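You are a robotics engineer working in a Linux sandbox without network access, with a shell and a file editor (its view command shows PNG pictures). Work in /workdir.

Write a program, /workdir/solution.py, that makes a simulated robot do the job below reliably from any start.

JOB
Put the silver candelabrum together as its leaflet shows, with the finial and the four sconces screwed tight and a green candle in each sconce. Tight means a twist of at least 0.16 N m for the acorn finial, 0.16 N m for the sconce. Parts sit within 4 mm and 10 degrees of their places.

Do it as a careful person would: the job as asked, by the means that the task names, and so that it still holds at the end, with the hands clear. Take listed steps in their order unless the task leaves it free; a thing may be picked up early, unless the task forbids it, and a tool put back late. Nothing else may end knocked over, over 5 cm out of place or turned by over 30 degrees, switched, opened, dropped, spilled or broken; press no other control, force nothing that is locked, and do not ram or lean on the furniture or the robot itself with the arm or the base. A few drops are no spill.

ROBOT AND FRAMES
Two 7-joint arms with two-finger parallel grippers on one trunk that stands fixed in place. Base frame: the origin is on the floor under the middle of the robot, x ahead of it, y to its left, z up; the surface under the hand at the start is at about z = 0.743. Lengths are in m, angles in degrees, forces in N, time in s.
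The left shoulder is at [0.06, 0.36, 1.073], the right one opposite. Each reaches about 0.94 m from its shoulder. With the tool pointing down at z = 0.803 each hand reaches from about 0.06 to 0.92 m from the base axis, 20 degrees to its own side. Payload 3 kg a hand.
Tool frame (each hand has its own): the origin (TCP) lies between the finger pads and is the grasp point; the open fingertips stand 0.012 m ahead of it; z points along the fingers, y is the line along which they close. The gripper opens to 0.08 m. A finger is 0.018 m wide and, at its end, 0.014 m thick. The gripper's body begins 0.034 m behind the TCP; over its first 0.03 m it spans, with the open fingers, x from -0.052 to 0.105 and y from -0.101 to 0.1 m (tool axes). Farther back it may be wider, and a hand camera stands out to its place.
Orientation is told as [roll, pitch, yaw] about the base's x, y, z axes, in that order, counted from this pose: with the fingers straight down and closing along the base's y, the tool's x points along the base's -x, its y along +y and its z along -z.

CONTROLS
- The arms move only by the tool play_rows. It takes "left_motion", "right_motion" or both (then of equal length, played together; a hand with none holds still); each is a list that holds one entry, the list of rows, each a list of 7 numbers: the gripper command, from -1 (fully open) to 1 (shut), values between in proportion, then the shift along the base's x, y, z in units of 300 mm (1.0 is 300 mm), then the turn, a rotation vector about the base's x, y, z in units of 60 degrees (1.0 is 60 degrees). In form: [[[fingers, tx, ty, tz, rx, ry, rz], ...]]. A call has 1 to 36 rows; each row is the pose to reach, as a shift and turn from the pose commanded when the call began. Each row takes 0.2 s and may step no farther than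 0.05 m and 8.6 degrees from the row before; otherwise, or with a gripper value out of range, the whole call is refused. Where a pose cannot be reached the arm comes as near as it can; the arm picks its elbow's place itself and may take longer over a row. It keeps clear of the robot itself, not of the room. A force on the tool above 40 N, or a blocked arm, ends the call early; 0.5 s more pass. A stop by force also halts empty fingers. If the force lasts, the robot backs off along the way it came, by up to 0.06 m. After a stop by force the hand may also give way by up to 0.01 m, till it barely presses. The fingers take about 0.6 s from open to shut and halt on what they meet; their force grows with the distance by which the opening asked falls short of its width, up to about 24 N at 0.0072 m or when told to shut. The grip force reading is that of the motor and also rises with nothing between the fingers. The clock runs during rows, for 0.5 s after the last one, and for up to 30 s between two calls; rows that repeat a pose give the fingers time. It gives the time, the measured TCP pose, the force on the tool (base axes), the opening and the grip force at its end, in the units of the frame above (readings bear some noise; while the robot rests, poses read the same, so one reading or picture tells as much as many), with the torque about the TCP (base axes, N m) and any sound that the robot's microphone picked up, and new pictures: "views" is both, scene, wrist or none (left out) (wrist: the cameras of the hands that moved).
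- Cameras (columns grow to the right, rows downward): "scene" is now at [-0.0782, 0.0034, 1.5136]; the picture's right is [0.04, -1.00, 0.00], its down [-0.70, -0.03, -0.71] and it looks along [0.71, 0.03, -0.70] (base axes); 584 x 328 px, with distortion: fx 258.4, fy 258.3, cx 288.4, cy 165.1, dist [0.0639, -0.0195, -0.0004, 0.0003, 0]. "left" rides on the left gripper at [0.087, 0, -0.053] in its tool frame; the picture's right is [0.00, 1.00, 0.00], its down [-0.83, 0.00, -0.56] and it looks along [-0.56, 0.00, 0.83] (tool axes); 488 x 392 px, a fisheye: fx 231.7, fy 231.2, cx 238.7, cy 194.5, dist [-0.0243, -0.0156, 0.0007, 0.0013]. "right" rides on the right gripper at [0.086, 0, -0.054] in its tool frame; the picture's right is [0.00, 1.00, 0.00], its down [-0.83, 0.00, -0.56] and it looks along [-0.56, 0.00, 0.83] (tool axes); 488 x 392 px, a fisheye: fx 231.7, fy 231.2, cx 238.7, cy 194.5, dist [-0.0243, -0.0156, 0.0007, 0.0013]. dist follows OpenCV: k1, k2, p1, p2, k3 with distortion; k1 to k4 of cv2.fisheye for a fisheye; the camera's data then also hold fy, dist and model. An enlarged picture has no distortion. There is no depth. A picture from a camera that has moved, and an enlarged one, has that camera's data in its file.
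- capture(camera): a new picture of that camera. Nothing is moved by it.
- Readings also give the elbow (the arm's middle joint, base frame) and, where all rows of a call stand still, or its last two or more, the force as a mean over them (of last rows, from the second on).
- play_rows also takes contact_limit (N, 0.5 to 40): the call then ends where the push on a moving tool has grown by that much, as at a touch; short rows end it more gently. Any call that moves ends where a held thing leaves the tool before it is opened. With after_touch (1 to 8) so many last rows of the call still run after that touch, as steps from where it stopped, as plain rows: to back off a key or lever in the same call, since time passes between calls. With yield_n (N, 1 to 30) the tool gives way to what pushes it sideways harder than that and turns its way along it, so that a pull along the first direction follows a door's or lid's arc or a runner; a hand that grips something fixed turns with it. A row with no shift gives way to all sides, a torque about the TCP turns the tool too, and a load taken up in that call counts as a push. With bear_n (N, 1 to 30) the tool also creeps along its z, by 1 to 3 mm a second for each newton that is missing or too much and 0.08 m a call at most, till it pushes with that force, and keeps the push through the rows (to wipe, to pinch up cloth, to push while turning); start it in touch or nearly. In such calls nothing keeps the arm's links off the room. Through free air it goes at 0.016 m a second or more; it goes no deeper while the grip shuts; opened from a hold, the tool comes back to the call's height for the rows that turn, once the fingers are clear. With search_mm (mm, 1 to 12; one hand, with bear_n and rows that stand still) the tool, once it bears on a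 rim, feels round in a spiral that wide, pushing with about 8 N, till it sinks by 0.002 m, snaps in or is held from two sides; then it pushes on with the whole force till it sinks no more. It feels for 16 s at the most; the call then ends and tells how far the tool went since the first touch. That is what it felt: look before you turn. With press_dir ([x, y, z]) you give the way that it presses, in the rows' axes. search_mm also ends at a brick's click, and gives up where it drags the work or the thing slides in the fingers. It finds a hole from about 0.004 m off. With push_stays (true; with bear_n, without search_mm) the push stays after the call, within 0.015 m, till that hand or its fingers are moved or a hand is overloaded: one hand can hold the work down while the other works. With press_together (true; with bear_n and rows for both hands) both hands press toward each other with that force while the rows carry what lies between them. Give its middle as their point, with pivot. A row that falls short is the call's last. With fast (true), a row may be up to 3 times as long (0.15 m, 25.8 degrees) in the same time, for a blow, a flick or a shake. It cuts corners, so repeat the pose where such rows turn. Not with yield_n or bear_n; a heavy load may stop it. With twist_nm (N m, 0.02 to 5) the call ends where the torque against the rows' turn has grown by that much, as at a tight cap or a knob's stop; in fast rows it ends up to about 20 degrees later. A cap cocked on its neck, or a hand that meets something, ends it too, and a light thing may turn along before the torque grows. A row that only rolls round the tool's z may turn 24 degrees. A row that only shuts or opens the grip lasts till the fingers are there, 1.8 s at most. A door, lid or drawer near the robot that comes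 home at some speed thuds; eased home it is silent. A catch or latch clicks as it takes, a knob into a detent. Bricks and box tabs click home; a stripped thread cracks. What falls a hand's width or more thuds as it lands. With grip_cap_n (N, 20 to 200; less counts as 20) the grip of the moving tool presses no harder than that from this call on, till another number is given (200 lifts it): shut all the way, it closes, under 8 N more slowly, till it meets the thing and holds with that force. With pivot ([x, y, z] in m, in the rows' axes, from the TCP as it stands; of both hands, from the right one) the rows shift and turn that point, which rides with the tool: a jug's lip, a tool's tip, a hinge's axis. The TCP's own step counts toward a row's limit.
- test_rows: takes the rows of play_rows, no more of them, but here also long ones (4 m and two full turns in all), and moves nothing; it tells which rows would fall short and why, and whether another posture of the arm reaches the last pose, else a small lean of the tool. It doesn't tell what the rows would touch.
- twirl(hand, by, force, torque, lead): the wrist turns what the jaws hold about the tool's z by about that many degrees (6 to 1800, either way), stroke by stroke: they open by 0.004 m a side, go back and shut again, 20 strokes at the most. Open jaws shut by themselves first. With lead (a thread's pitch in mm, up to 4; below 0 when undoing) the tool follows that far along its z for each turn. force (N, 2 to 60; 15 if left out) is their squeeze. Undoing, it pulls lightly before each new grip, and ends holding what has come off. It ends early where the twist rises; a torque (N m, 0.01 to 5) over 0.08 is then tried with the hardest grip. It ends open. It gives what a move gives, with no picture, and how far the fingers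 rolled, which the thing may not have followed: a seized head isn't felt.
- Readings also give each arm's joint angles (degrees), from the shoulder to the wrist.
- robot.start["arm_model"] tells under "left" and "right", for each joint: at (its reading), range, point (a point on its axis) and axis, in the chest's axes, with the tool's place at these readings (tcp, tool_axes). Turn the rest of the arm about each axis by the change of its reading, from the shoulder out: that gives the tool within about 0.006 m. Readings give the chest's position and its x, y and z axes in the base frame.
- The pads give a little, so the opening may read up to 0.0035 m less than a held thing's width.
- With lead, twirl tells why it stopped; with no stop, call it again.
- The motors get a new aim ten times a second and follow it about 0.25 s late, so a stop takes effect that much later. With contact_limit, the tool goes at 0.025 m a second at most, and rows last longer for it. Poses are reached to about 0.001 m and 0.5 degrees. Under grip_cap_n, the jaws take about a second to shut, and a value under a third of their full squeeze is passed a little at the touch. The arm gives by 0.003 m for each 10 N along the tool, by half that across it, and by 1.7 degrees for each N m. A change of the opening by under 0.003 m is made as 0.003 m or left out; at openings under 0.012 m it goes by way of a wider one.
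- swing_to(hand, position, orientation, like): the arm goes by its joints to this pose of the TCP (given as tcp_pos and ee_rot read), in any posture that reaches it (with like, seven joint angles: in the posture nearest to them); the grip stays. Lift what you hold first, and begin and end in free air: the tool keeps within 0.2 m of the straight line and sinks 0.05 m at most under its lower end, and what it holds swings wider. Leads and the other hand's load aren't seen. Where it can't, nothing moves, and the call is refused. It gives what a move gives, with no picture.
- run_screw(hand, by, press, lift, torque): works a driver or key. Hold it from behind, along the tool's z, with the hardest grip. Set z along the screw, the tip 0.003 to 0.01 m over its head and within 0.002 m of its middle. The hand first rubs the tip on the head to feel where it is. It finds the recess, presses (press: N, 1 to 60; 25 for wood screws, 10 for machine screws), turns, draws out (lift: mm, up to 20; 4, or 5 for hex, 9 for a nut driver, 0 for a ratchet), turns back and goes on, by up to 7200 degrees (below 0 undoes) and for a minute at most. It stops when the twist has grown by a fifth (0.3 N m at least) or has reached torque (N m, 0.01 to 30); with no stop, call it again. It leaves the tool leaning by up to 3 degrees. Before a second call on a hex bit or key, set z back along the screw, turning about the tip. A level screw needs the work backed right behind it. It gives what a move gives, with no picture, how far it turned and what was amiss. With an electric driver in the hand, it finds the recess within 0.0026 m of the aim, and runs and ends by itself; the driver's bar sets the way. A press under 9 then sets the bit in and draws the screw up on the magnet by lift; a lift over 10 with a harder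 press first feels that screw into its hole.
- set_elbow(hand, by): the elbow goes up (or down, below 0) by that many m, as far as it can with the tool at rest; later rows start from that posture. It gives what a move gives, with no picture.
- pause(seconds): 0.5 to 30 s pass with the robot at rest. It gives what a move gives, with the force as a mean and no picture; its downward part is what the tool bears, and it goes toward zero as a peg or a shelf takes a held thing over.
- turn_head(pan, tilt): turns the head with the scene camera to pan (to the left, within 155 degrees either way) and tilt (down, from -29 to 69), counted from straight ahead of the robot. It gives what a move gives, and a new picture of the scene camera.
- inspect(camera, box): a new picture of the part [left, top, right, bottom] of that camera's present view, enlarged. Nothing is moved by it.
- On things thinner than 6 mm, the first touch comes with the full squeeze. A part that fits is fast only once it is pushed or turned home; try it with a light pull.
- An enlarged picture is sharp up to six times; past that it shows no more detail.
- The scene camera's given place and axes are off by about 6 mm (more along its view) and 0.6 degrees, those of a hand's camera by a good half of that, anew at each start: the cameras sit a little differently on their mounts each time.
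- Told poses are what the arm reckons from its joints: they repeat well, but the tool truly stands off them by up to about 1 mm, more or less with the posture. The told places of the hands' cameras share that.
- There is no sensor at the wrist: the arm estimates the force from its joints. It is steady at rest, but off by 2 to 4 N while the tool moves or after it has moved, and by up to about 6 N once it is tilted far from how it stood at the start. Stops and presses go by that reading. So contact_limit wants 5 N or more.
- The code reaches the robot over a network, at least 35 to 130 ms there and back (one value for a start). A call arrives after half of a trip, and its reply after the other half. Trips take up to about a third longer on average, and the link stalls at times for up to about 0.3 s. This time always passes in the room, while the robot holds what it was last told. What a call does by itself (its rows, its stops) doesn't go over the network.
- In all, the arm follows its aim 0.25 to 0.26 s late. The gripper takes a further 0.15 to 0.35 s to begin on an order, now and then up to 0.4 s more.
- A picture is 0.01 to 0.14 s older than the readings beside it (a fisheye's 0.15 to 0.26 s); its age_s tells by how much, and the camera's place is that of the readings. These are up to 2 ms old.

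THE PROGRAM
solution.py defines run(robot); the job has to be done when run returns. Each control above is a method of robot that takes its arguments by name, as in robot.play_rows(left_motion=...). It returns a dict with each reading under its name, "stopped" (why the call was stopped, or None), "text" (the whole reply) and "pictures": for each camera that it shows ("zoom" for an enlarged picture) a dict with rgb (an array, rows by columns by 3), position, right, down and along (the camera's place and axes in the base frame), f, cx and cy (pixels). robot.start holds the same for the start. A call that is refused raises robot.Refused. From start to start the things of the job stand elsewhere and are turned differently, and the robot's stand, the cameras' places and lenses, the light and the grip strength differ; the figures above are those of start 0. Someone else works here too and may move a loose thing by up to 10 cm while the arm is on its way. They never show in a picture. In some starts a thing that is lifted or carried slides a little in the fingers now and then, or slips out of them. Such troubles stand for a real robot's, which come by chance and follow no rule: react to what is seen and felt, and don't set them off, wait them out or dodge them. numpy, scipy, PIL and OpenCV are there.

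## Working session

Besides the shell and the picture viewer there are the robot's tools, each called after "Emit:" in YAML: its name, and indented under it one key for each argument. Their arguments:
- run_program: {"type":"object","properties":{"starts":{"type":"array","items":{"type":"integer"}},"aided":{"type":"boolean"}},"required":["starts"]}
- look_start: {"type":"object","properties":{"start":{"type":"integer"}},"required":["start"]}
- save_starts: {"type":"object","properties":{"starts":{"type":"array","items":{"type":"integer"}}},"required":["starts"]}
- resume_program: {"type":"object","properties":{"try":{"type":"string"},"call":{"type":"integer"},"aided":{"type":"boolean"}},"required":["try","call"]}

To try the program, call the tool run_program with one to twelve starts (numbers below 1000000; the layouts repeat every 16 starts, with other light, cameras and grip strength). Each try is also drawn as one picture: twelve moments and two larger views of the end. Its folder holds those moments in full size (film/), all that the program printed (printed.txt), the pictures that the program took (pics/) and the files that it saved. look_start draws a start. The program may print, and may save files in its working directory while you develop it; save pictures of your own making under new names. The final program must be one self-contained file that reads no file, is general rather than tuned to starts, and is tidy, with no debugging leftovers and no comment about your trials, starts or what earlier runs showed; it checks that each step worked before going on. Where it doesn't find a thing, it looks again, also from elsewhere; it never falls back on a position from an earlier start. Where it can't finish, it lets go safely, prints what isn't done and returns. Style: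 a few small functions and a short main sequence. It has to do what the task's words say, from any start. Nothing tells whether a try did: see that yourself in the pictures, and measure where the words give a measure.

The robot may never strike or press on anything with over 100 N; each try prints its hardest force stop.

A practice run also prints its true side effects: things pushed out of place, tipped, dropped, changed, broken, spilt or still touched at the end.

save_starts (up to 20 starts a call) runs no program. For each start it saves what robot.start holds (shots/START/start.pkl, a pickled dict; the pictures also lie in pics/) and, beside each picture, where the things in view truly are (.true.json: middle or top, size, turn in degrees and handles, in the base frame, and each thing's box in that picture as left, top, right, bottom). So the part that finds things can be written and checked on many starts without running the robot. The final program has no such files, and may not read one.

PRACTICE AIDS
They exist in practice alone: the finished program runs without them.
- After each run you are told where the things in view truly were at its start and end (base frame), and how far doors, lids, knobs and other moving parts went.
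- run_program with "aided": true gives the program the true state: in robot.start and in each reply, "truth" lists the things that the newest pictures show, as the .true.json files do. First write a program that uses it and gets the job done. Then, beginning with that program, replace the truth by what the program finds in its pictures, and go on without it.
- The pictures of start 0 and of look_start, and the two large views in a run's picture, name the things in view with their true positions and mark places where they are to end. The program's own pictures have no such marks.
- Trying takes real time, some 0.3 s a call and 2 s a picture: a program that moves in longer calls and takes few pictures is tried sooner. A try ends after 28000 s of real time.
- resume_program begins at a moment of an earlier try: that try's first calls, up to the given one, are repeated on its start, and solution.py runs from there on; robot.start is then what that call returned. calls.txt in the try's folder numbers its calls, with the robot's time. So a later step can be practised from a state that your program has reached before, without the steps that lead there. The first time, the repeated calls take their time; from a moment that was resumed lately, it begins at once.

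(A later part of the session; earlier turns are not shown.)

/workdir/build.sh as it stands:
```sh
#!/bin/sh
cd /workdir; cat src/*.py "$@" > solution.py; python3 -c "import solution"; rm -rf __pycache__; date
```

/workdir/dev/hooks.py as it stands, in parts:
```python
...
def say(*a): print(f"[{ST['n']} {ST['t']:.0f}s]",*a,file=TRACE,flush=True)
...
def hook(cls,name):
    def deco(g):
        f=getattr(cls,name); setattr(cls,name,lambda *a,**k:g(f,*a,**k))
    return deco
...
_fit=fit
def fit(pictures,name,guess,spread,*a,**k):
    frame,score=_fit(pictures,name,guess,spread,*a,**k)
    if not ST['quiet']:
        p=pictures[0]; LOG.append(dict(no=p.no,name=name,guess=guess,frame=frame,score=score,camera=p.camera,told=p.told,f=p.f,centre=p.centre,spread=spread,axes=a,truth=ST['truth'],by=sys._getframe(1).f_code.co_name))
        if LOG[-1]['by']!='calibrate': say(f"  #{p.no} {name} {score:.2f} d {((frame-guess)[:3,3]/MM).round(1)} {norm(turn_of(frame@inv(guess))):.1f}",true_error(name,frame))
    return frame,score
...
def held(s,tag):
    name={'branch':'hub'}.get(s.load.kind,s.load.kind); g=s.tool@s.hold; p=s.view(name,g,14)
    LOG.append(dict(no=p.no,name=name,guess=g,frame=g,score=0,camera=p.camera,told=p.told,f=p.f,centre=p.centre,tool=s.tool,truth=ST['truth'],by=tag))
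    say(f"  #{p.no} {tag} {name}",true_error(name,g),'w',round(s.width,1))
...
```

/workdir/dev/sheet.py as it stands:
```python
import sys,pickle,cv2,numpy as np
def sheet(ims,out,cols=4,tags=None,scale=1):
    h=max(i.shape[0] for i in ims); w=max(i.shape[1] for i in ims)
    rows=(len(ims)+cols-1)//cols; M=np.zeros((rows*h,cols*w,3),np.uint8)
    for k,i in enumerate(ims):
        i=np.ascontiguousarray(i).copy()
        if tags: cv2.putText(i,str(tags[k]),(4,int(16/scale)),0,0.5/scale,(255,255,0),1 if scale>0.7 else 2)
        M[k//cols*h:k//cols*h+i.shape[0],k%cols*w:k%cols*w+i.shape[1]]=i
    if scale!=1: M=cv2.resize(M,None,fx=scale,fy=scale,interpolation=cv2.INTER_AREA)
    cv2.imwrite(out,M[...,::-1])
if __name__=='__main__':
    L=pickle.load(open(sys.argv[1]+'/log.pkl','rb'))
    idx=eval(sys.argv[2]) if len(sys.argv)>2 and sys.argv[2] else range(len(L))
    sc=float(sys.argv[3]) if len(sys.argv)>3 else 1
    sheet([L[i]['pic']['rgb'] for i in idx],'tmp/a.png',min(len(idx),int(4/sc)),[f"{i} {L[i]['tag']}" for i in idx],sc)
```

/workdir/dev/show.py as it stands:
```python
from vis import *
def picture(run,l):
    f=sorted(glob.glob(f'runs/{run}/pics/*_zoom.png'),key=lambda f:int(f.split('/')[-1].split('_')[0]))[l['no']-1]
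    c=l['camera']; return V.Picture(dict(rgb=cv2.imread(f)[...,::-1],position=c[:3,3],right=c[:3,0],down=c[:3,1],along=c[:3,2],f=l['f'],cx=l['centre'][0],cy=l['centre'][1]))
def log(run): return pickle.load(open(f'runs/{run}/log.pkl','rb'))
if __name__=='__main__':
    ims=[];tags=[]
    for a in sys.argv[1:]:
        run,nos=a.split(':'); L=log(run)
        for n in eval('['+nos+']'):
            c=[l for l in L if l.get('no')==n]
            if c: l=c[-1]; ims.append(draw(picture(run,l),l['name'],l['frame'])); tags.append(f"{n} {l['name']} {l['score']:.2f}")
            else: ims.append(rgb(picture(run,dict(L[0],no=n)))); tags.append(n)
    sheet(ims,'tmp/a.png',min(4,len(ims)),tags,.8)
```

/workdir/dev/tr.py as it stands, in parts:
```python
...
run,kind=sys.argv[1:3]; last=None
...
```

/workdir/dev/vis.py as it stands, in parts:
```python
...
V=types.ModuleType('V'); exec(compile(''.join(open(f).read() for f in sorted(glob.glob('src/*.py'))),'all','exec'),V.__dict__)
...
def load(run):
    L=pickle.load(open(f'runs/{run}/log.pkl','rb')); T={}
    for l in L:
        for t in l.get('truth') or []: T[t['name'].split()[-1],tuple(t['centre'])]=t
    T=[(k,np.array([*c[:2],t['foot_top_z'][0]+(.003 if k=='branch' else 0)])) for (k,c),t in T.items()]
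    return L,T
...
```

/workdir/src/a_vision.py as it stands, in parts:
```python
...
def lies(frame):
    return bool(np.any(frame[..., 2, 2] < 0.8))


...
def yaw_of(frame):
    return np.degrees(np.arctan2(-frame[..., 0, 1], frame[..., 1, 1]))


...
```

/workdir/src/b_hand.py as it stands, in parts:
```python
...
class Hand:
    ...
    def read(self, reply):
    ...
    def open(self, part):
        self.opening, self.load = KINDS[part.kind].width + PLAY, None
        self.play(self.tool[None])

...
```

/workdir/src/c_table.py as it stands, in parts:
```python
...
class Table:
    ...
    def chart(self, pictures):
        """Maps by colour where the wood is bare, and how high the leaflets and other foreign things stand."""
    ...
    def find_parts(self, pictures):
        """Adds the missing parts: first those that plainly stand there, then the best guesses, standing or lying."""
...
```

```bash
cd /workdir && cat src/d_job.py; cat dev/hooks.py
```

```text
# ---------------------------------------------------------------- the job

HOVER = 85
STROKE = 135
STATIONS = [(-0.5, -10), (-0.22, 0), (0.0, 8), (0.17, 24)]
SIGHTINGS = [(-125, 0, 0, 270), (-110, 0, 40, 170), (-60, 0, 0, 170), (-45, 35, 35, 170),
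             (40, 0, 0, 270), (60, 0, 40, 170), (115, 0, 0, 170), (130, 25, 25, 170)]


class Job:
    def __init__(self, robot):
        self.robot = robot
        self.hands = self.left, self.right = Hand(robot, 'left'), Hand(robot, 'right')
        self.table = Table(robot.start['head pan, tilt'][0])
        self.foot = self.newest = None
        self.surveys = self.tries = self.thread = 0

    def travel(self, hand, target):
        """Takes a hand up, across at a safe height, and down to a pose."""
        offset = target @ inv(hand.tool)
        if norm((target - hand.tool)[:2, 3]) < 8 * MM and norm(turn_of(offset)) < 8 and target[2, 3] < hand.tcp[2]:
            return hand.lower(target)
        others = [part for part in self.table.parts if part is not hand.load]
        for level in self.table.level + np.arange(50 if hand.load else 170, 420, 15) * MM:
            ends = [raised(end, max(level - end[2, 3], 0) / MM) for end in (hand.tool, target)]
            if self.table.gaps(hand, hand.path(*ends, 20), hand.opening, others).min() > (28 if hand.load else 18):
                break
        for end in ends:
            if not np.allclose(end, hand.tool, atol=MM):
                hand.move(end, 25 if hand.load else 40)
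                require(not hand.stopped, f'the {hand.side} hand was stopped on its way')
            if not hand.load:
                hand.unwind()
        return ends[1][2, 3] < target[2, 3] + MM or hand.lower(target)

    def give_way(self, hand):
        """Takes the other hand out of this one's way."""
        other = self.left if hand is self.right else self.right
        if apart(other.tool, other.rest) > 10:
            self.travel(other, other.rest)

    def sight(self, hand, views, name, guess, across, up=0, turn=0):
        """The pose of an outline near a guess, from the first of some tool poses that shows it; None if none does."""
        for view in views:
            self.travel(hand, view)
            frame, score = fit([hand.view(name, guess, across + 8)], name, guess, across, up if hand.calibrated else 10, turn)
            if score > 0.4:
                return frame
        return None

    def calibrate(self, hand, pan):
        """Finds how a hand's camera sits on its mount by looking at a pan from all round; gives the table's level."""
        middle = middle_of('pan', pan)
        depth = middle[2] - pan[2, 3]
        pictures, points = [], []
        for yaw, tilt, slant, above in SIGHTINGS:
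            tool = tool_pose([0, 0, self.table.level + above * MM], bearing(middle - hand.shoulder) - 45 * hand.sign + yaw, tilt)
            self.travel(hand, hand.aimed(tool, middle, slant - tilt))
            pictures.append(hand.view('pan', pan, 25))
            pan, score = fit(pictures[-1:], 'pan', pan, 22, 22)
            require(score > 0.4, 'the pan is not seen where it is expected')
            points.append(middle_of('pan', pan))
        fix, middle, misfit = solve_mount(pictures, np.array(points))
        require(misfit < 1.2, f'the views of the {hand.side} camera disagree')
        hand.fix, hand.calibrated = fix, True
        return middle[2] - depth

    def overview(self):
        """Pictures of the whole table, each time from somewhat different places."""
        self.give_way(self.right)
        shift = [0, -1, 1][self.surveys % 3]
        self.surveys += 1
        pictures = []
        for side, yaw in STATIONS:
            tool = self.table.axes @ tool_pose([0.6 - 0.3 * max(side, 0) - 0.02 * shift, side - 0.04 * abs(shift), 1.1], yaw + 12 * shift)
            self.travel(self.right, tool)
            if self.right.opening < 80:
                self.right.opening = 80
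                self.right.play(self.right.tool[None])
            pictures.append(self.right.look(carry(tool, np.array([[-0.03, 0, 0.36]]))[0], 230))
        return pictures

    def survey(self):
        """Finds all the parts that are not yet fitted, and follows the foot if it has been moved."""
        table, pictures = self.table, self.overview()
        fitted, table.parts = [part for part in table.parts if part.fitted], []
        if not self.right.calibrated:
            pans = [frame for picture in pictures[1:3] for frame, score in table.search([picture], 'pan', 3) if score > 0.4]
            require(pans, 'no pan is seen')
            table.level = self.calibrate(self.right, min(pans, key=self.right.stretch))
            for picture in pictures:
                picture.camera = picture.told @ self.right.fix
        table.chart(pictures)
        if fitted:
            (frame, score), = table.search(pictures, 'foot', 1)
            table.parts = fitted
            frames = pose((frame if score > 0.3 else self.foot.frame)[:3, 3], turn_of(self.foot.frame) + np.outer(range(-45, 45), UP))
            scores = [rate([(picture, picture.slopes(part.kind, 2)) for picture in pictures], part.kind, frames @ inv(self.foot.frame) @ part.frame)
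                      for part in fitted]
            self.follow(frames[np.sum(scores, 0).argmax()])
        table.find_parts(pictures)

    def follow(self, frame):
        """Notes that the foot, and all that is on it, now stands at a frame."""
        change = frame @ inv(self.foot.frame)
        for part in self.table.parts:
            if part.fitted:
                part.frame = change @ part.frame

    def approach(self, part, hands, final, clearing):
        """Brings the best of some hands over a part, moving others out of its way; gives the hand and its grip."""
        for _ in range(8):
            (cost, tool, blockers), hand = min(((self.table.grip(hand, part, final), hand) for hand in hands),
                                               key=lambda way: way[0][0] + 2 * (way[1] is self.left))
            require(cost < (np.inf if clearing else 100), f'there is no way to grip the {part.kind}')
            if blockers:
                self.set_aside(self.pick(blockers[0], self.hands, False, False), shun=hand.wrists(tool[None])[0])
                continue
            self.give_way(hand)
            hand.opening = KINDS[part.kind].width + PLAY
            name, hover, before = 'lying ' * lies(part.frame) + part.kind, raised(tool, HOVER), part.frame
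            views = [hover, hand.aimed(hover, middle_of(name, before))][::-1 if lies(before) else 1]
            seen = self.sight(hand, views, name, before, 12, turn=180 if lies(before) else 15 * (name == 'branch'))
            require(seen is not None, f'the {part.kind} is not seen where it is expected')
            if hand.calibrated:
                part.frame = seen
            if apart(before, part.frame) < 5 and norm(turn_of(inv(before) @ seen)) < 12:
                return hand, part.frame @ inv(before) @ tool
        raise Mishap(f'the {part.kind} does not stay in its place')

    def pick(self, part, hands, final, clearing=True):
        hand, tool = self.approach(part, hands, final, clearing)
        require(self.travel(hand, raised(tool, 6)) and hand.lower(tool, 2), f'the hand met something over the {part.kind}')
        hand.close(part)
        hand.load, hand.hold, hand.gripped = part, inv(hand.tool) @ part.frame, hand.width
        hand.hold[1, 3] = 0
        hand.move(raised(hand.tool, 25), 8)
        return hand

    def find_spot(self, hand, attitude, shun, for_work):
        """Where to set the load down: in the open, away from a point, and if possible handy for the right hand."""
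        part = hand.load
        frames, room = self.table.spots(part, attitude)
        places, tools = frames[:, :3, 3], frames @ inv(hand.hold)
        reach = norm((places - self.right.shoulder)[:, :2], axis=1)
        merit = np.where(room > 8, np.minimum(room, 150 if for_work else 60), -np.inf) - 0.05 * apart(frames, hand.tool)
        merit -= 1500 * np.maximum(abs(reach - 0.55) - (0.02 if for_work else 0.2), 0)
        merit -= 30 * hand.strain(tools) + 0.3 * abs(hand.roll(tools) - hand.roll(hand.tool))
        if shun is not None:
            merit -= 200 * (norm((places - shun)[:, :2], axis=1) < 0.22)
        elif lies(attitude):
            merit -= 30 * np.minimum(self.right.strain(tool_pose(places, yaw_of(frames) + 180, RIGHTING_TILT)), 9)
        possible = []
        for i in np.argsort(-merit)[:300]:
            if merit[i] > -np.inf and self.table.choose(hand, tools[i:i + 1], part)[0] < 8:
                if self.table.grip(self.right, part, True, frames[i])[0] < 6:
                    return frames[i]
                possible.append(frames[i])
        require(possible, f'there is no room to set the {part.kind} down')
        return possible[0]

    def set_down(self, hand, frame):
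        part = hand.load
        self.travel(hand, raised(frame, 24) @ inv(hand.hold))
        hand.settle(frame @ inv(hand.hold))
        hand.open(part)
        part.frame = frame
        hand.move(raised(hand.tool, HOVER), 20)

    def set_aside(self, hand, shun=None, for_work=False):
        """Puts the load down in a free place, standing or lying as it is held."""
        attitude = toppled(hand.load.kind) if lies(hand.tool @ hand.hold) else pose()
        self.set_down(hand, self.find_spot(hand, attitude, shun, for_work))

    def stand_up(self, hand):
        """Sets a lying load on the rim of its base, so steeply that it tips upright when it is let go."""
        rim, _, lean = LYING[hand.load.kind]
        hand.hold = hand.hold @ pose([rim * MM, 0, 0], [0, -lean, 0]) @ pose([-rim * MM, 0, 0])
        self.set_down(hand, self.find_spot(hand, pose(), None, False))

    def fetch(self, kind):
        """Takes the handiest loose part of a kind in the right hand, after bringing it near and upright if need be."""
        require(self.table.loose(kind), f'no {kind} is found')
        part = min(self.table.loose(kind), key=lambda part: 20 * lies(part.frame) + min(self.table.grip(hand, part, False)[0] for hand in self.hands))
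        for _ in range(5):
            if self.table.grip(self.right, part, True)[0] > 8:
                self.set_aside(self.pick(part, self.hands, False))
            elif lies(part.frame):
                self.stand_up(self.pick(part, [self.right], True))
            else:
                return self.pick(part, [self.right], True)
        raise Mishap(f'the {kind} cannot be brought within reach')

    def place_foot(self):
        """Carries the foot to where the right hand has room to work on it."""
        hand = self.fetch('foot')
        foot = hand.load
        self.set_aside(hand, for_work=True)
        seen = self.sight(hand, [hand.tool, raised(hand.aimed(hand.tool, foot.frame[:3, 3]), 60)], 'foot', foot.frame, 12)
        require(seen is not None, 'the foot does not stand where it was put')
        self.foot, foot.frame, foot.fitted = foot, seen, True

    def find_seat(self, hand, stud):
        """Measures from straight above where the load belongs."""
        kind = KINDS[hand.load.kind]
        mark = self.foot.frame @ pose(np.array([*stud, kind.mark_level]) * MM)
        seats = mark @ pose((kind.level - kind.mark_level) * MM * UP, np.outer(turns(hand.load.kind), UP))
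        top = max(cylinders(part.kind, part.frame)[0][:, 2].max() for part in self.table.parts if part.fitted)
        tools = seats @ inv(hand.hold)
        views = hand.aimed(raised(tools, (top - seats[0, 2, 3]) / MM + 30), mark[:3, 3])
        costs = hand.strain(tools) + hand.strain(views) + abs(hand.roll(tools) + 45) / 200
        best = (costs + self.table.whim * self.table.dice.random(len(costs))).argmin()
        require(costs[best] < np.inf, 'the foot is out of reach')
        seen = self.sight(hand, [views[best], hand.aimed(views[best], mark[:3, 3], 8)], kind.mark, mark, 15, turn=45 * (kind.mark == 'rod'))
        require(seen is not None, f'the {kind.mark} is not seen where it is expected')
        if not any(stud):
            self.follow(seen @ inv(mark) @ self.foot.frame)
        return pose((seen - mark)[:3, 3]) @ seats[best]

    def insert(self, hand, seat):
        """Lowers the load on to its seat; it is on when it gets well past the height at which it could catch."""
        part = hand.load
        tool, depth = seat @ inv(hand.hold), KINDS[part.kind].depth
        hand.lower(raised(tool, depth + 20))
        require(hand.settle(tool) < max(depth - 5, 3), f'the {part.kind} does not go on')
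        part.frame = seat
        return part

    def seated(self, kind, seat):
        """Looks with the empty hand whether a part of this kind is in a seat; gives its pose or None."""
        hand = self.right
        hover = raised(tool_pose(seat[:3, 3], bearing(seat[:3, 3] - hand.shoulder)), KINDS[kind].grip + HOVER)
        views = [hover, hand.aimed(hover, middle_of(kind, seat))][::-1 if kind == 'stem' else 1]
        return self.sight(hand, views[:1 if kind == 'finial' else 2], kind, seat, 4, 2, 8 * (kind == 'branch'))

    def mount(self, kind, stud):
        """Sets a part on its seat, unless one has already slipped into it; a threaded part stays in the fingers."""
        hand = self.right
        seat = self.foot.frame @ pose(np.array([*stud, KINDS[kind].level]) * MM)
        part = Part(kind, self.seated(kind, seat) if self.tries else None)
        if part.frame is None:
            self.fetch(kind)
            part = self.insert(hand, self.find_seat(hand, stud))
            if kind not in THREAD_TURNS:
                hand.open(part)
                hand.move(raised(hand.tool, HOVER), 20)
                require(self.seated(kind, part.frame) is not None, f'the {kind} is not in its seat')
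        else:
            self.table.parts.append(part)
        hand.load, part.fitted = None, True
        self.newest, self.thread = part, 360 * THREAD_TURNS.get(kind, 0) - 30

    def tighten(self):
        """Runs the newest part down its thread in long strokes, then turns on in small steps until it resists firmly."""
        hand, part, felt = self.right, self.newest, [0, 0, 0, 0]
        if self.tries:
            _, tool = self.approach(part, [hand], True, False)
            require(self.travel(hand, tool), f'the hand met something over the {part.kind}')
            hand.close(part)
        while np.mean(felt[-3:]) - np.clip(np.median(felt[:-3]), -0.1, 0.1) < TORQUE:
            require(self.thread > -400 * (self.tries + 1), f'the {part.kind} does not tighten')
            if hand.roll(hand.tool) < 10 - STROKE:
                hand.open(part)
                hand.twist(hand.roll(hand.tool) - STROKE)
                hand.close(part)
            stroke = min(self.thread, hand.roll(hand.tool) + STROKE)
            turned = hand.twist(stroke, twist_nm=0.45) if stroke > 5 and felt[-1] < 0.25 else hand.twist(5)
            part.frame, self.thread = raised(part.frame, -turned / 360), self.thread - turned
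            felt.append(hand.torque)
        hand.open(part)
        hand.move(raised(hand.tool, HOVER), 20)
        require(self.thread < 200, f'the {part.kind} jams on its thread')

    def empty_hands(self):
        """Sets down what the hands still hold, straight below if there is room, and opens them."""
        for hand in self.hands:
            if hand.opening == 0:
                hand.read(self.robot.pause(seconds=1))
                hand.gripped = hand.width
                if not hand.load or hand.width < 4:
                    hand.open(hand.load or self.newest)
                    continue
                held = hand.tool @ hand.hold
                below = pose([*held[:2, 3], self.table.level], yaw_of(held) * UP)
                if not lies(held) and self.table.room(hand.load, below[None]) > 2 and self.table.choose(hand, below[None] @ inv(hand.hold), hand.load)[0] < 100:
                    self.set_down(hand, below)
                else:
                    self.set_aside(hand)

    def attempt(self, step, *details):
        """Tries a step until it works, looking the table over before each new try."""
        for self.tries in range(8):
            self.table.whim = 0.3 * self.tries
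            try:
                if self.tries or not self.right.calibrated:
                    self.empty_hands()
                    self.survey()
                step(*details)
                return True
            except (Mishap, self.robot.Refused) as mishap:
                print('Setback:', mishap)
        return False

    def fit_part(self, kind, stud):
        return self.attempt(self.mount, kind, stud) and (kind not in THREAD_TURNS or self.attempt(self.tighten))

    def withdraw(self):
        self.empty_hands()
        for hand in self.hands:
            self.give_way(hand)


def run(robot):
    job = Job(robot)
    steps = [(kind, (0, 0)) for kind in ('stem', 'branch', 'finial')]
    steps += [(kind, stud) for kind in ('pan', 'sconce', 'candle') for stud in STUDS]
    if job.attempt(job.place_foot):
        while steps and job.fit_part(*steps[0]):
            steps.pop(0)
    job.attempt(job.withdraw)
    print('Not fitted: ' + ', '.join(kind for kind, _ in steps) if steps else 'The candelabrum is complete.')


# ================================================================ development hooks
import pickle, time, sys
np.set_printoptions(suppress=True, linewidth=200)
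LOG=[]; ST=dict(n=0,t=0,truth=None,pic=0,quiet=0)
def say(*a): print(f"[{ST['n']} {ST['t']:.0f}s]",*a,file=TRACE,flush=True)
class Spy:
    def __init__(s,robot): s.r=robot; s.start=robot.start; s.Refused=robot.Refused
    def __getattr__(s,name):
        f=getattr(s.r,name)
        def call(**k):
            ST['n']+=1; r=f(**k); ST['t']=r.get('time_s',ST['t'])
            if 'time_s' in r and 'left_tcp_pos' in r: 
                ST['last']=r; h=k.get('hand') or ('left' if 'left_motion' in k else 'right')
                print(ST['n'],name[:5],h[0],np.round(r[h+'_tcp_pos'],3),np.round(r[h+'_ee_rot']).astype(int),np.round(r[h+'_joint angles']).astype(int),r[h+'_ft_force'],r[h+'_grip_width'],file=JOINTS,flush=True)
            if name=='inspect': ST['truth']=r.get('truth'); ST['pic']+=1; r['pictures']['zoom']['no']=ST['pic']
            if name=='twirl': say('  twirl',r.get('fingers rolled'),r['right_moment'],r['right_ft_force'],r['right_tcp_pos'])
            if 'search_mm' in k: say('  SEARCH',[l for l in r['text'].split('\n') if not l.startswith(('left','right','chest','head','time'))])
            if r.get('stopped') and 'torque asked' not in r['stopped']: say('  STOP',name,r['stopped'][-60:],r['left_ft_force'],r['right_ft_force'])
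            if r.get('heard'): say('  HEARD',r['heard'])
            return r
        return call
def hook(cls,name):
    def deco(g):
        f=getattr(cls,name); setattr(cls,name,lambda *a,**k:g(f,*a,**k))
    return deco
@hook(Picture,'__init__')
def _(f,s,shot,*a): f(s,shot,*a); s.no=shot.get('no')
def true_error(name,frame):
    kind={'collar':'foot','rod':'foot','hub':'branch'}.get(name,name.split()[-1])
    T=[t for t in ST['truth'] or [] if t['name'].split()[-1]==kind]
    if not T: return ''
    c=carry(frame,UP[None]*MM*{'foot':70.5,'stem':35,'branch':22,'finial':19,'pan':5,'sconce':19,'candle':50}[kind])[0]
    t=min(T,key=lambda t:norm(t['centre']-c))
    return f"err {((c-t['centre'])/MM).round(1)} tilt {t['tilt']}"
_fit=fit
def fit(pictures,name,guess,spread,*a,**k):
    frame,score=_fit(pictures,name,guess,spread,*a,**k)
    if not ST['quiet']:
        p=pictures[0]; LOG.append(dict(no=p.no,name=name,guess=guess,frame=frame,score=score,camera=p.camera,told=p.told,f=p.f,centre=p.centre,spread=spread,axes=a,truth=ST['truth'],by=sys._getframe(1).f_code.co_name))
        if LOG[-1]['by']!='calibrate': say(f"  #{p.no} {name} {score:.2f} d {((frame-guess)[:3,3]/MM).round(1)} {norm(turn_of(frame@inv(guess))):.1f}",true_error(name,frame))
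    return frame,score
_solve=solve_mount
def solve_mount(*a):
    r=_solve(*a); say('  mount',(r[0][:3,3]/MM).round(1),turn_of(r[0]).round(2),r[1].round(4),round(r[2],2)); return r
@hook(Table,'search')
def _(f,*a):
    ST['quiet']=1
    try: return f(*a)
    finally: ST['quiet']=0
@hook(Table,'chart')
def _(f,s,P):
    f(s,P); LOG.append(dict(name='chart',pics=[dict(no=p.no,camera=p.camera,told=p.told,f=p.f,centre=p.centre) for p in P],level=s.level,bare=s.bare,heights=s.heights,axes=s.axes,parts=[(p.kind,p.frame) for p in s.parts]))
@hook(Job,'survey')
def _(f,s):
    f(s); z=[t['foot_top_z'][0] for t in s.robot.start.get('truth',[]) if 'foot' in t['name']]
    say('SURVEY',round(s.table.level,4),z,len(s.table.parts),' '.join(f"{p.kind[:2]}{p.frame[:2,3].round(3)}" for p in s.table.parts if not p.fitted))
@hook(Job,'approach')
def _(f,s,part,*a):
    h,t=f(s,part,*a); say(f"PICK {h.side} {part.kind} {t[:3,3].round(3)} y{wrap(yaw_of(t)-bearing(t[:3,3]-h.shoulder)):.0f} t{np.degrees(np.arccos(min(1,-t[2,2]))):.0f}"); return h,t
@hook(Job,'find_spot')
def _(f,*a): r=f(*a); say('SPOT',r[:3,3].round(3)); return r
@hook(Job,'insert')
def _(f,s,hand,seat):
    try: f(s,hand,seat)
    finally: say('INSERT',hand.load.kind,(((hand.tool@hand.hold)-seat)[:3,3]/MM).round(1),ST['last']['right_ft_force'],'w',round(hand.width,1))
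@hook(Hand,'move')
def _(f,s,target,*a,**k):
    r=f(s,target,*a,**k)
    if not r: say('  SHORT',s.side,target[:3,3].round(3),((s.tool-target)[:3,3]/MM).round(1),turn_of(inv(target)@s.tool).round(1),ST['last'][s.side+'_joint angles'])
    return r
@hook(Mishap,'__init__')
def _(f,s,*a): f(s,*a); say('MISHAP',*a)
_run=run
def run(robot):
    global TRACE,JOINTS
    JOINTS=open('joints.txt','w')
    TRACE=open('trace.txt','w')
    try: _run(Spy(robot))
    finally: pickle.dump(LOG,open('log.pkl','wb'))
@hook(Job,'mount')
def _(f,s,kind,stud):
    f(s,kind,stud)
    part=min([p for p in s.table.parts if p.kind==kind and p.fitted],key=lambda p:apart(p.frame,s.right.tool))
    fit([s.right.view(kind,part.frame,12)],kind,part.frame,[3,3,8,0,0,0])

def held(s,tag):
    name={'branch':'hub'}.get(s.load.kind,s.load.kind); g=s.tool@s.hold; p=s.view(name,g,14)
    LOG.append(dict(no=p.no,name=name,guess=g,frame=g,score=0,camera=p.camera,told=p.told,f=p.f,centre=p.centre,tool=s.tool,truth=ST['truth'],by=tag))
    say(f"  #{p.no} {tag} {name}",true_error(name,g),'w',round(s.width,1))
@hook(Job,'find_seat')
def _(f,s,h,*a): r=f(s,h,*a); held(h,'HELD'); return r
@hook(Hand,'twist')
def _(f,s,a,**k): r=f(s,a,**k); ST.setdefault('tw',[]).append(f'{r:.0f}:{s.torque}'); return r
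@hook(Job,'tighten')
def _(f,s,h,k):
    ST['tw']=[]; p=h.tcp
    try: f(s,h,k)
    finally: say('TIGHT',k,((h.tcp-p)/MM).round(1),sum(max(0,int(x.split(':')[0])) for x in ST['tw']),' '.join(ST['tw']))
```

```bash
cd /workdir && python3 - <<'E'
import re
s=open('dev/hooks.py').read()
s=s.replace('''def fit(pictures,name,guess,spread,*a,**k):
    frame,score=_fit(pictures,name,guess,spread,*a,**k)''','''def fit(pictures,name,guess,spread,*a,**k):
    frame,score=_fit(pictures,name,guess,spread,*a,**k)''')
s=s.replace('''    try: f(s,hand,seat)
    finally: say('INSERT',hand.load.kind,''','''    try: return f(s,hand,seat)
    finally: say('INSERT',hand.load.kind,''')
i=s.index("@hook(Job,'mount')"); j=s.index("def held")
s=s[:i]+s[j:]
s=s.replace('''@hook(Job,'find_seat')
def _(f,s,h,*a): r=f(s,h,*a); held(h,'HELD'); return r
''','')
s=s.replace('''def _(f,s,h,k):
    ST['tw']=[]; p=h.tcp
    try: f(s,h,k)
    finally: say('TIGHT',k,''','''def _(f,s):
    h=s.right; k=s.newest.kind; ST['tw']=[]; p=h.tcp
    try: f(s)
    finally: say('TIGHT',k,round(s.thread),''')
s=s.replace("' '.join(ST['tw']))","' '.join(ST['tw'][-14:]))")
s=s.replace("kind={'collar':'foot','rod':'foot','hub':'branch'}.get(name,name.split()[-1])","kind={'collar':'foot','rod':'foot','hub':'branch'}.get(name,name.split()[-1])\n    if kind=='stud': return ''")
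s=s.replace('''f"{p.kind[:2]}{p.frame[:2,3].round(3)}"''','''f"{'L'*lies(p.frame)}{p.kind[:2]}{p.frame[:2,3].round(3)}"''')
open('dev/hooks.py','w').write(s)
E
cat dev/t6.py; cat dev/e7.py; cat dev/tr.py; ls runs
```

```text
from show import *
ims=[]
for a in sys.argv[1:]:
    run,i=a.split(':'); c=[l for l in log(run) if l['name']=='chart'][int(i)]
    P=[picture(run,p) for p in c['pics']]; T=V.Table(V.yaw_of(c['axes'])); T.level=c['level']; T.chart(P); print(a)
    fm=lambda R:' '.join(f"{s:.2f}" for f,s in R)
    for k in ('foot', 'pan', 'sconce', 'stem','branch', 'candle', 'finial'):
        n=V.KINDS[k].count; R=T.search(P,k,n+1); print(' ',k,fm(R),end=' |')
        T.parts+=[V.Part(k,f) for f,s in R[:n] if s>.45]
    print()
    for k in V.LYING:
        t=time.time(); R=T.search(P,k,3,True); print('  L',k,fm(R),R[0][0][:2,3].round(2),end=' |')
    print(round(time.time()-t,1))
def _run(robot):
    job=Job(robot); job.survey(); h=job.right; T=job.table; dice=np.random.default_rng(int(h.tcp[0]*1e4))
    job.attempt(job.place_foot)
    def truth(kind,p):
        return min([t for t in ST['truth'] if t['name'].split()[-1]==kind],key=lambda t:norm(np.subtract(t['centre'],p)[:2]))
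    for kind,lean in [('stem',0),('branch',0),('finial',1),('pan',0),('pan',0),('sconce',0),('sconce',1),('candle',0),('candle',0)]:
      try:
        part=min([p for p in T.loose(kind) if not hasattr(p,'done')],key=lambda p:T.grip(h,p,ANY_TILT)[0]); part.done=1
        g=job.pick(part,job.hands,ANY_TILT)
        F,room=T.spots(part,100); tools=F@inv(g.hold)
        m=room-30*g.strain(tools)-.05*apart(F,g.tool)-.3*abs(g.roll(tools)-g.roll(g.tool))-300*(norm((F[:,:3,3]-h.shoulder)[:,:2],axis=1)>.85); f=F[m.argmax()]
        t=raised(f,120 if not lean else 50)@inv(g.hold); job.travel(g,t)
        if lean: g.move(t@pose(turn=[0,-40 if t[2,2]>-.97 else 40,0]))
        g.fingers(60); g.load=None; g.move(raised(g.tool,40)); job.give_way(h); h.opening=80.
        p=f[:3,3]; part.frame=f
        for k in range(3):
            ys,ts=np.reshape(np.meshgrid(np.arange(0,360,15),[0,15,30]),(2,-1))
            V=h.aimed(tool_pose([0,0,T.level+[.26,.17,.12][k]],ys,ts),p); c=h.strain(V)+dice.uniform(0,1,len(V))
            if c.min()==np.inf: V=tool_pose(p+[0,0,.15],ys,ts); c=h.strain(V)
            job.travel(h,V[c.argmin()]); pic=h.look(p,[200,75,65][k]); tr=truth(kind,p); p=np.array(tr['centre'])
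            LOG.append(dict(no=pic.no,name=kind,frame=f,score=0,camera=pic.camera,told=pic.told,f=pic.f,centre=pic.centre,truth=ST['truth'],by='DROP',it=tr,level=T.level))
        say('DROP',pic.no,kind,((p-f[:3,3])/MM).round(),tr); part.frame=pose([*p[:2],T.level],turn_of(f))
      except Mishap: h.load=job.left.load=None
    for i in range(2):
        P=job.overview(); T.chart(P)
import sys,pickle
run,kind=sys.argv[1:3]; last=None
for l in pickle.load(open(f'runs/{run}/log.pkl','rb')):
    T=[(t['centre'],t['yaw'],t['tilt']) for t in l.get('truth') or [] if t['name'].endswith(kind)]
    if T and T!=last: print(l['no'],l['name'],T); last=T
002_start1
003_start1
004_start1
005_start1
006_start1
007_start1
008_start1
009_start1
010_start0
010_start15
010_start6
011_start0
012_start14
012_start15
012_start2
012_start5
012_start6
013_start1
014_start1
014_start6
015_start0
015_start1
016_start0
016_start2
016_start3
016_start4
016_start5
016_start6
017_start4
018_start4
019_start6
020_start7
020_start8
020_start9
```

```bash
cd /workdir && cat dev/show.py && ./build.sh dev/hooks.py && cat > dev/t8.py <<'E'
from show import *
for a in sys.argv[1:]:
    run,i=a.split(':'); L=log(run); c=[l for l in L if l['name']=='chart'][int(i)]
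    P=[picture(run,p) for p in c['pics']]; T=V.Table(V.yaw_of(c['axes'])); T.level=c['level']; t=time.time(); T.chart(P); T.find_parts(P)
    print(a,len(T.parts),round(time.time()-t,1),' '.join(f"{'L'*V.lies(p.frame)}{p.kind[:2]}{p.frame[:2,3].round(3)}" for p in T.parts))
E
cd dev && python3 t8.py 020_start7:-1 020_start8:-1 020_start9:-1 016_start0:1 016_start2:1 016_start5:2 016_start3:0
```

```text
from vis import *
def picture(run,l):
    f=sorted(glob.glob(f'runs/{run}/pics/*_zoom.png'),key=lambda f:int(f.split('/')[-1].split('_')[0]))[l['no']-1]
    c=l['camera']; return V.Picture(dict(rgb=cv2.imread(f)[...,::-1],position=c[:3,3],right=c[:3,0],down=c[:3,1],along=c[:3,2],f=l['f'],cx=l['centre'][0],cy=l['centre'][1]))
def log(run): return pickle.load(open(f'runs/{run}/log.pkl','rb'))
if __name__=='__main__':
    ims=[];tags=[]
    for a in sys.argv[1:]:
        run,nos=a.split(':'); L=log(run)
        for n in eval('['+nos+']'):
            c=[l for l in L if l.get('no')==n]
            if c: l=c[-1]; ims.append(draw(picture(run,l),l['name'],l['frame'])); tags.append(f"{n} {l['name']} {l['score']:.2f}")
            else: ims.append(rgb(picture(run,dict(L[0],no=n)))); tags.append(n)
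    sheet(ims,'tmp/a.png',min(4,len(ims)),tags,.8)
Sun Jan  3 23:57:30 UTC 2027Traceback (most recent call last):
  File "/workdir/dev/t8.py", line 1, in <module>
    from show import *
  File "/workdir/dev/show.py", line 1, in <module>
    from vis import *
  File "/workdir/dev/vis.py", line 6, in <module>
    pose=V.pose
         ^^^^^^
AttributeError: module 'V' has no attribute 'pose'
```

```bash
cd /workdir && cat dev/vis.py; python3 dev/t8.py 020_start7:-1 020_start8:-1 020_start9:-1 016_start0:1 016_start2:1 016_start5:2 016_start3:0
```

```text
import sys,pickle,time,glob,types; sys.path[:0]=['dev']
import numpy as np, cv2
from sheet import sheet
np.set_printoptions(suppress=True,linewidth=160)
V=types.ModuleType('V'); exec(compile(''.join(open(f).read() for f in sorted(glob.glob('src/*.py'))),'all','exec'),V.__dict__)
pose=V.pose
def rgb(pic): return np.ascontiguousarray((np.exp(pic.logs)-7.5).astype(np.uint8))
def draw(pic,kind,frame,im=None,col=(0,255,255)):
    im=rgb(pic) if im is None else im
    got=[]; old=cv2.remap
    def spy(a,at,*r,**k): got.append(at); return old(a,at,*r,**k)
    cv2.remap=spy
    try: pic.match(kind,frame[None],np.zeros((*im.shape[:2],2),np.float32))
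    finally: cv2.remap=old
    for u,v in got[0][0]:
        if abs(u)+abs(v)<1e4: cv2.circle(im,(int(u*16),int(v*16)),14,col,-1,cv2.LINE_AA,4)
    return im
def load(run):
    L=pickle.load(open(f'runs/{run}/log.pkl','rb')); T={}
    for l in L:
        for t in l.get('truth') or []: T[t['name'].split()[-1],tuple(t['centre'])]=t
    T=[(k,np.array([*c[:2],t['foot_top_z'][0]+(.003 if k=='branch' else 0)])) for (k,c),t in T.items()]
    return L,T
def aimed(pic,T,kind,h=0.):
    def off(p):
        s=V.carry(V.inv(pic.camera),p[None]+[0,0,h])[0]; return np.hypot(*(pic.centre+pic.f*s[:2]/s[2]-244))
    return min([p for k,p in T if k==kind],key=off)
def calib(L,T):
    P=[V.Picture(l['pic']) for l in L if l['tag']=='cal']; p=aimed(P[0],T,'pan')
    F=[V.fit([q],'pan',pose(p+[.004,-.004,.005]),[18,18,18,0,0,0]) for q in P]
    fix,pt,err=V.solve_mount(P,np.array([f[:3,3]+[0,0,.008] for f,s in F]))
    print('cal',np.round([s for f,s in F],2),(fix[:3,3]*1e3).round(1),V.turn_of(fix).round(2),((pt-p)*1e3-[0,0,8]).round(1),round(err,2))
    return fix,pt[2]-.008
020_start7:-1 16 33.5 fo[ 0.605 -0.532] pa[ 0.698 -0.082] pa[ 0.637 -0.006] pa[0.725 0.039] pa[ 0.864 -0.101] sc[ 0.703 -0.141] sc[ 0.547 -0.056] sc[ 0.821 -0.167] br[0.646 0.242] st[0.58  0.065] ca[ 0.603 -0.227] ca[ 0.662 -0.233] ca[ 0.751 -0.314] fi[0.676 0.148] Lsc[ 0.543 -0.153] Lca[ 0.676 -0.885]
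020_start8:-1 16 34.8 fo[ 0.612 -0.514] pa[ 0.611 -0.003] pa[ 0.692 -0.063] pa[ 0.792 -0.095] pa[ 0.858 -0.099] sc[ 0.705 -0.171] sc[ 0.706 -0.787] sc[ 0.838 -0.161] br[0.706 0.176] st[0.772 0.043] ca[ 0.543 -0.779] ca[ 0.583 -0.228] ca[ 0.772 -0.332] ca[ 0.642 -0.241] Lsc[ 0.565 -0.118] Lfi[0.564 0.199]
020_start9:-1 16 33.8 fo[ 0.577 -0.588] pa[ 0.591 -0.059] pa[ 0.692 -0.067] pa[ 0.851 -0.013] pa[ 0.77  -0.132] sc[ 0.674 -0.176] sc[ 0.546 -0.18 ] sc[ 0.778 -0.197] br[0.724 0.159] st[0.687 0.039] ca[ 0.717 -0.25 ] ca[ 0.545 -0.302] ca[ 0.83  -0.295] ca[ 0.602 -0.284] Lsc[ 0.714 -0.349] fi[0.549 0.044]
016_start0:1 16 29.1 fo[ 0.64 -0.36] pa[0.63  0.019] pa[0.707 0.003] pa[0.776 0.001] pa[0.868 0.029] sc[ 0.724 -0.108] sc[ 0.776 -0.071] sc[0.565 0.003] sc[ 0.866 -0.073] br[0.777 0.331] ca[ 0.775 -0.171] ca[ 0.716 -0.175] ca[ 0.597 -0.183] ca[ 0.657 -0.179] fi[0.627 0.373] Lst[0.67  0.093]
016_start2:1 16 28.8 fo[ 0.629 -0.401] pa[0.611 0.092] pa[ 0.654 -0.039] pa[ 0.728 -0.043] pa[ 0.83  -0.029] sc[ 0.732 -0.112] sc[0.65 0.02] sc[ 0.605 -0.099] sc[ 0.921 -0.137] br[0.811 0.284] ca[ 0.804 -0.194] ca[ 0.744 -0.19 ] ca[ 0.685 -0.186] ca[ 0.625 -0.182] fi[0.588 0.296] Lst[0.682 0.2  ]
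016_start5:2 16 27.9 fo[ 0.653 -0.437] pa[ 0.639 -0.085] pa[ 0.722 -0.015] pa[0.645 0.067] pa[ 0.831 -0.032] sc[ 0.715 -0.098] sc[ 0.572 -0.01 ] sc[ 0.899 -0.116] sc[ 0.813 -0.102] br[0.785 0.297] ca[ 0.82 -0.16] ca[ 0.702 -0.175] ca[ 0.76  -0.168] ca[ 0.643 -0.182] fi[0.677 0.252] Lst[0.604 0.233]
016_start3:0 16 19.1 fo[0.765 0.022] pa[ 0.633 -0.085] pa[ 0.705 -0.1  ] pa[ 0.785 -0.097] pa[ 0.879 -0.083] sc[ 0.66  -0.159] sc[ 0.772 -0.179] sc[ 0.558 -0.116] sc[ 0.875 -0.183] br[0.846 0.204] st[0.662 0.169] ca[ 0.817 -0.263] ca[ 0.639 -0.24 ] ca[ 0.698 -0.248] ca[ 0.755 -0.255] fi[0.678 0.273]
```

Emit:
run_program:
  starts: [1,3,0]
  aided: true

```text
start 1: the program ran to its end; ended at 1304 s after 659 calls; force stops 0; side effects: none; picture: runs/021_start1/film.png
truly, at the start (base frame, m): candelabrum foot middle [0.702, 0.118, 0.811], turned -90.0 degrees; baluster stem middle [0.602, 0.221, 0.776], turned -75.0 degrees; four-armed branch middle [0.775, 0.286, 0.763], turned -91.0 degrees; drip pan middle [0.564, 0.035, 0.746], turned -100.0 degrees; green candle middle [0.655, -0.178, 0.796], turned -84.0 degrees; drip pan middle [0.68, -0.009, 0.746], turned -95.0 degrees; green candle middle [0.715, -0.172, 0.796], turned -84.0 degrees; drip pan middle [0.765, -0.005, 0.746], turned -76.0 degrees; green candle middle [0.775, -0.166, 0.796], turned -84.0 degrees; drip pan middle [0.849, 0.082, 0.746], turned -122.0 degrees; green candle middle [0.834, -0.16, 0.796], turned -84.0 degrees; acorn finial middle [0.572, 0.322, 0.76], turned -93.0 degrees; sconce middle [0.6, -0.106, 0.76], turned -77.0 degrees; sconce middle [0.697, -0.086, 0.76], turned -96.0 degrees; sconce middle [0.752, -0.081, 0.76], turned -48.0 degrees; sconce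 middle [0.867, -0.085, 0.76], turned -76.0 degrees
truly, at the end (base frame, m): candelabrum foot middle [0.651, -0.443, 0.811], turned -137.0 degrees; baluster stem middle [0.652, -0.443, 0.806], turned 50.0 degrees; four-armed branch middle [0.651, -0.443, 0.863], turned 132.0 degrees; drip pan middle [0.736, -0.448, 0.882], turned -147.0 degrees; green candle middle [0.655, -0.359, 0.945], turned -102.0 degrees; drip pan middle [0.648, -0.527, 0.882], turned 159.0 degrees; green candle middle [0.567, -0.439, 0.945], turned -109.0 degrees; drip pan middle [0.567, -0.439, 0.882], turned -175.0 degrees; green candle middle [0.648, -0.528, 0.945], turned -116.0 degrees; drip pan middle [0.655, -0.359, 0.882], turned 169.0 degrees; green candle middle [0.736, -0.447, 0.945], turned -124.0 degrees; acorn finial middle [0.651, -0.443, 0.89], turned -168.0 degrees; sconce middle [0.736, -0.447, 0.898], turned -91.0 degrees; sconce middle [0.648, -0.528, 0.898], turned -64.0 degrees; sconce middle [0.567, -0.439, 0.898], turned 1.0 degrees; sconce middle [0.655, -0.358, 0.898], turned -132.0 degrees
Setback: the foot is not seen where it is expected
Setback: the candle has slipped
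The candelabrum is complete.

start 3: the program ran to its end; ended at 920 s after 559 calls; force stops 1, the hardest at 40 N; side effects: none; picture: runs/021_start3/film.png
truly, at the start (base frame, m): candelabrum foot middle [0.764, 0.022, 0.815], turned -86.0 degrees; baluster stem middle [0.661, 0.17, 0.779], turned -93.0 degrees; four-armed branch middle [0.846, 0.205, 0.766], turned -85.0 degrees; drip pan middle [0.633, -0.084, 0.749], turned -96.0 degrees; green candle middle [0.638, -0.239, 0.799], turned -97.0 degrees; drip pan middle [0.705, -0.1, 0.749], turned -94.0 degrees; green candle middle [0.698, -0.247, 0.799], turned -97.0 degrees; drip pan middle [0.784, -0.097, 0.749], turned -122.0 degrees; green candle middle [0.757, -0.255, 0.799], turned -97.0 degrees; drip pan middle [0.877, -0.082, 0.749], turned -106.0 degrees; green candle middle [0.817, -0.263, 0.799], turned -97.0 degrees; acorn finial middle [0.678, 0.274, 0.763], turned -108.0 degrees; sconce middle [0.558, -0.115, 0.763], turned -73.0 degrees; sconce middle [0.66, -0.158, 0.763], turned -68.0 degrees; sconce middle [0.772, -0.178, 0.763], turned -89.0 degrees; sconce middle [0.875, -0.182, 0.763], turned -94.0 degrees
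truly, at the end (base frame, m): candelabrum foot middle [0.642, -0.541, 0.815], turned -163.0 degrees; baluster stem middle [0.643, -0.541, 0.809], turned -16.0 degrees; four-armed branch middle [0.643, -0.541, 0.866], turned 106.0 degrees; drip pan middle [0.633, -0.084, 0.749], turned -96.0 degrees; green candle middle [0.638, -0.239, 0.799], turned -97.0 degrees; drip pan middle [0.705, -0.1, 0.749], turned -94.0 degrees; green candle middle [0.698, -0.247, 0.799], turned -97.0 degrees; drip pan middle [0.784, -0.097, 0.749], turned -122.0 degrees; green candle middle [0.757, -0.255, 0.799], turned -97.0 degrees; drip pan middle [0.877, -0.082, 0.749], turned -106.0 degrees; green candle middle [0.817, -0.263, 0.799], turned -97.0 degrees; acorn finial middle [0.642, -0.541, 0.893], turned 119.0 degrees; sconce middle [0.558, -0.115, 0.763], turned -73.0 degrees; sconce middle [0.66, -0.158, 0.763], turned -68.0 degrees; sconce middle [0.772, -0.178, 0.763], turned -89.0 degrees; sconce middle [0.875, -0.182, 0.763], turned -94.0 degrees
Setback: the foot has slipped
Setback: the finial does not tighten
Setback: the finial is not seen where it is expected
Setback: the fingers missed the finial
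Setback: the fingers missed the finial
Setback: there is no way to grip the finial
Setback: there is no way to grip the finial
Setback: there is no way to grip the finial
Setback: there is no way to grip the finial
Not fitted: finial, pan, pan, pan, pan, sconce, sconce, sconce, sconce, candle, candle, candle, candle

start 0: the program ran to its end; ended at 641 s after 292 calls; force stops 0; side effects: none; picture: runs/021_start0/film.png
truly, at the start (base frame, m): candelabrum foot middle [0.712, 0.133, 0.813], turned -82.0 degrees; baluster stem middle [0.649, 0.259, 0.778], turned -79.0 degrees; four-armed branch middle [0.778, 0.331, 0.765], turned -103.0 degrees; drip pan middle [0.63, 0.018, 0.748], turned -75.0 degrees; green candle middle [0.597, -0.184, 0.798], turned -86.0 degrees; drip pan middle [0.705, 0.007, 0.748], turned -101.0 degrees; green candle middle [0.657, -0.18, 0.798], turned -86.0 degrees; drip pan middle [0.776, 0.0, 0.748], turned -82.0 degrees; green candle middle [0.717, -0.176, 0.798], turned -86.0 degrees; drip pan middle [0.868, 0.027, 0.748], turned -94.0 degrees; green candle middle [0.777, -0.172, 0.798], turned -86.0 degrees; acorn finial middle [0.627, 0.372, 0.762], turned -104.0 degrees; sconce middle [0.565, 0.003, 0.762], turned -106.0 degrees; sconce middle [0.725, -0.109, 0.762], turned -74.0 degrees; sconce middle [0.776, -0.072, 0.762], turned -53.0 degrees; sconce middle [0.866, -0.075, 0.762], turned -72.0 degrees
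truly, at the end (base frame, m): 
Setback: the stem has slipped
Setback: the fingers missed the stem
Setback: the fingers missed the stem
Setback: the fingers missed the stem
Setback: the fingers missed the stem
Setback: the fingers missed the stem
Setback: the fingers missed the stem
Setback: the fingers missed the stem
Not fitted: stem, branch, finial, pan, pan, pan, pan, sconce, sconce, sconce, sconce, candle, candle, candle, candle
```

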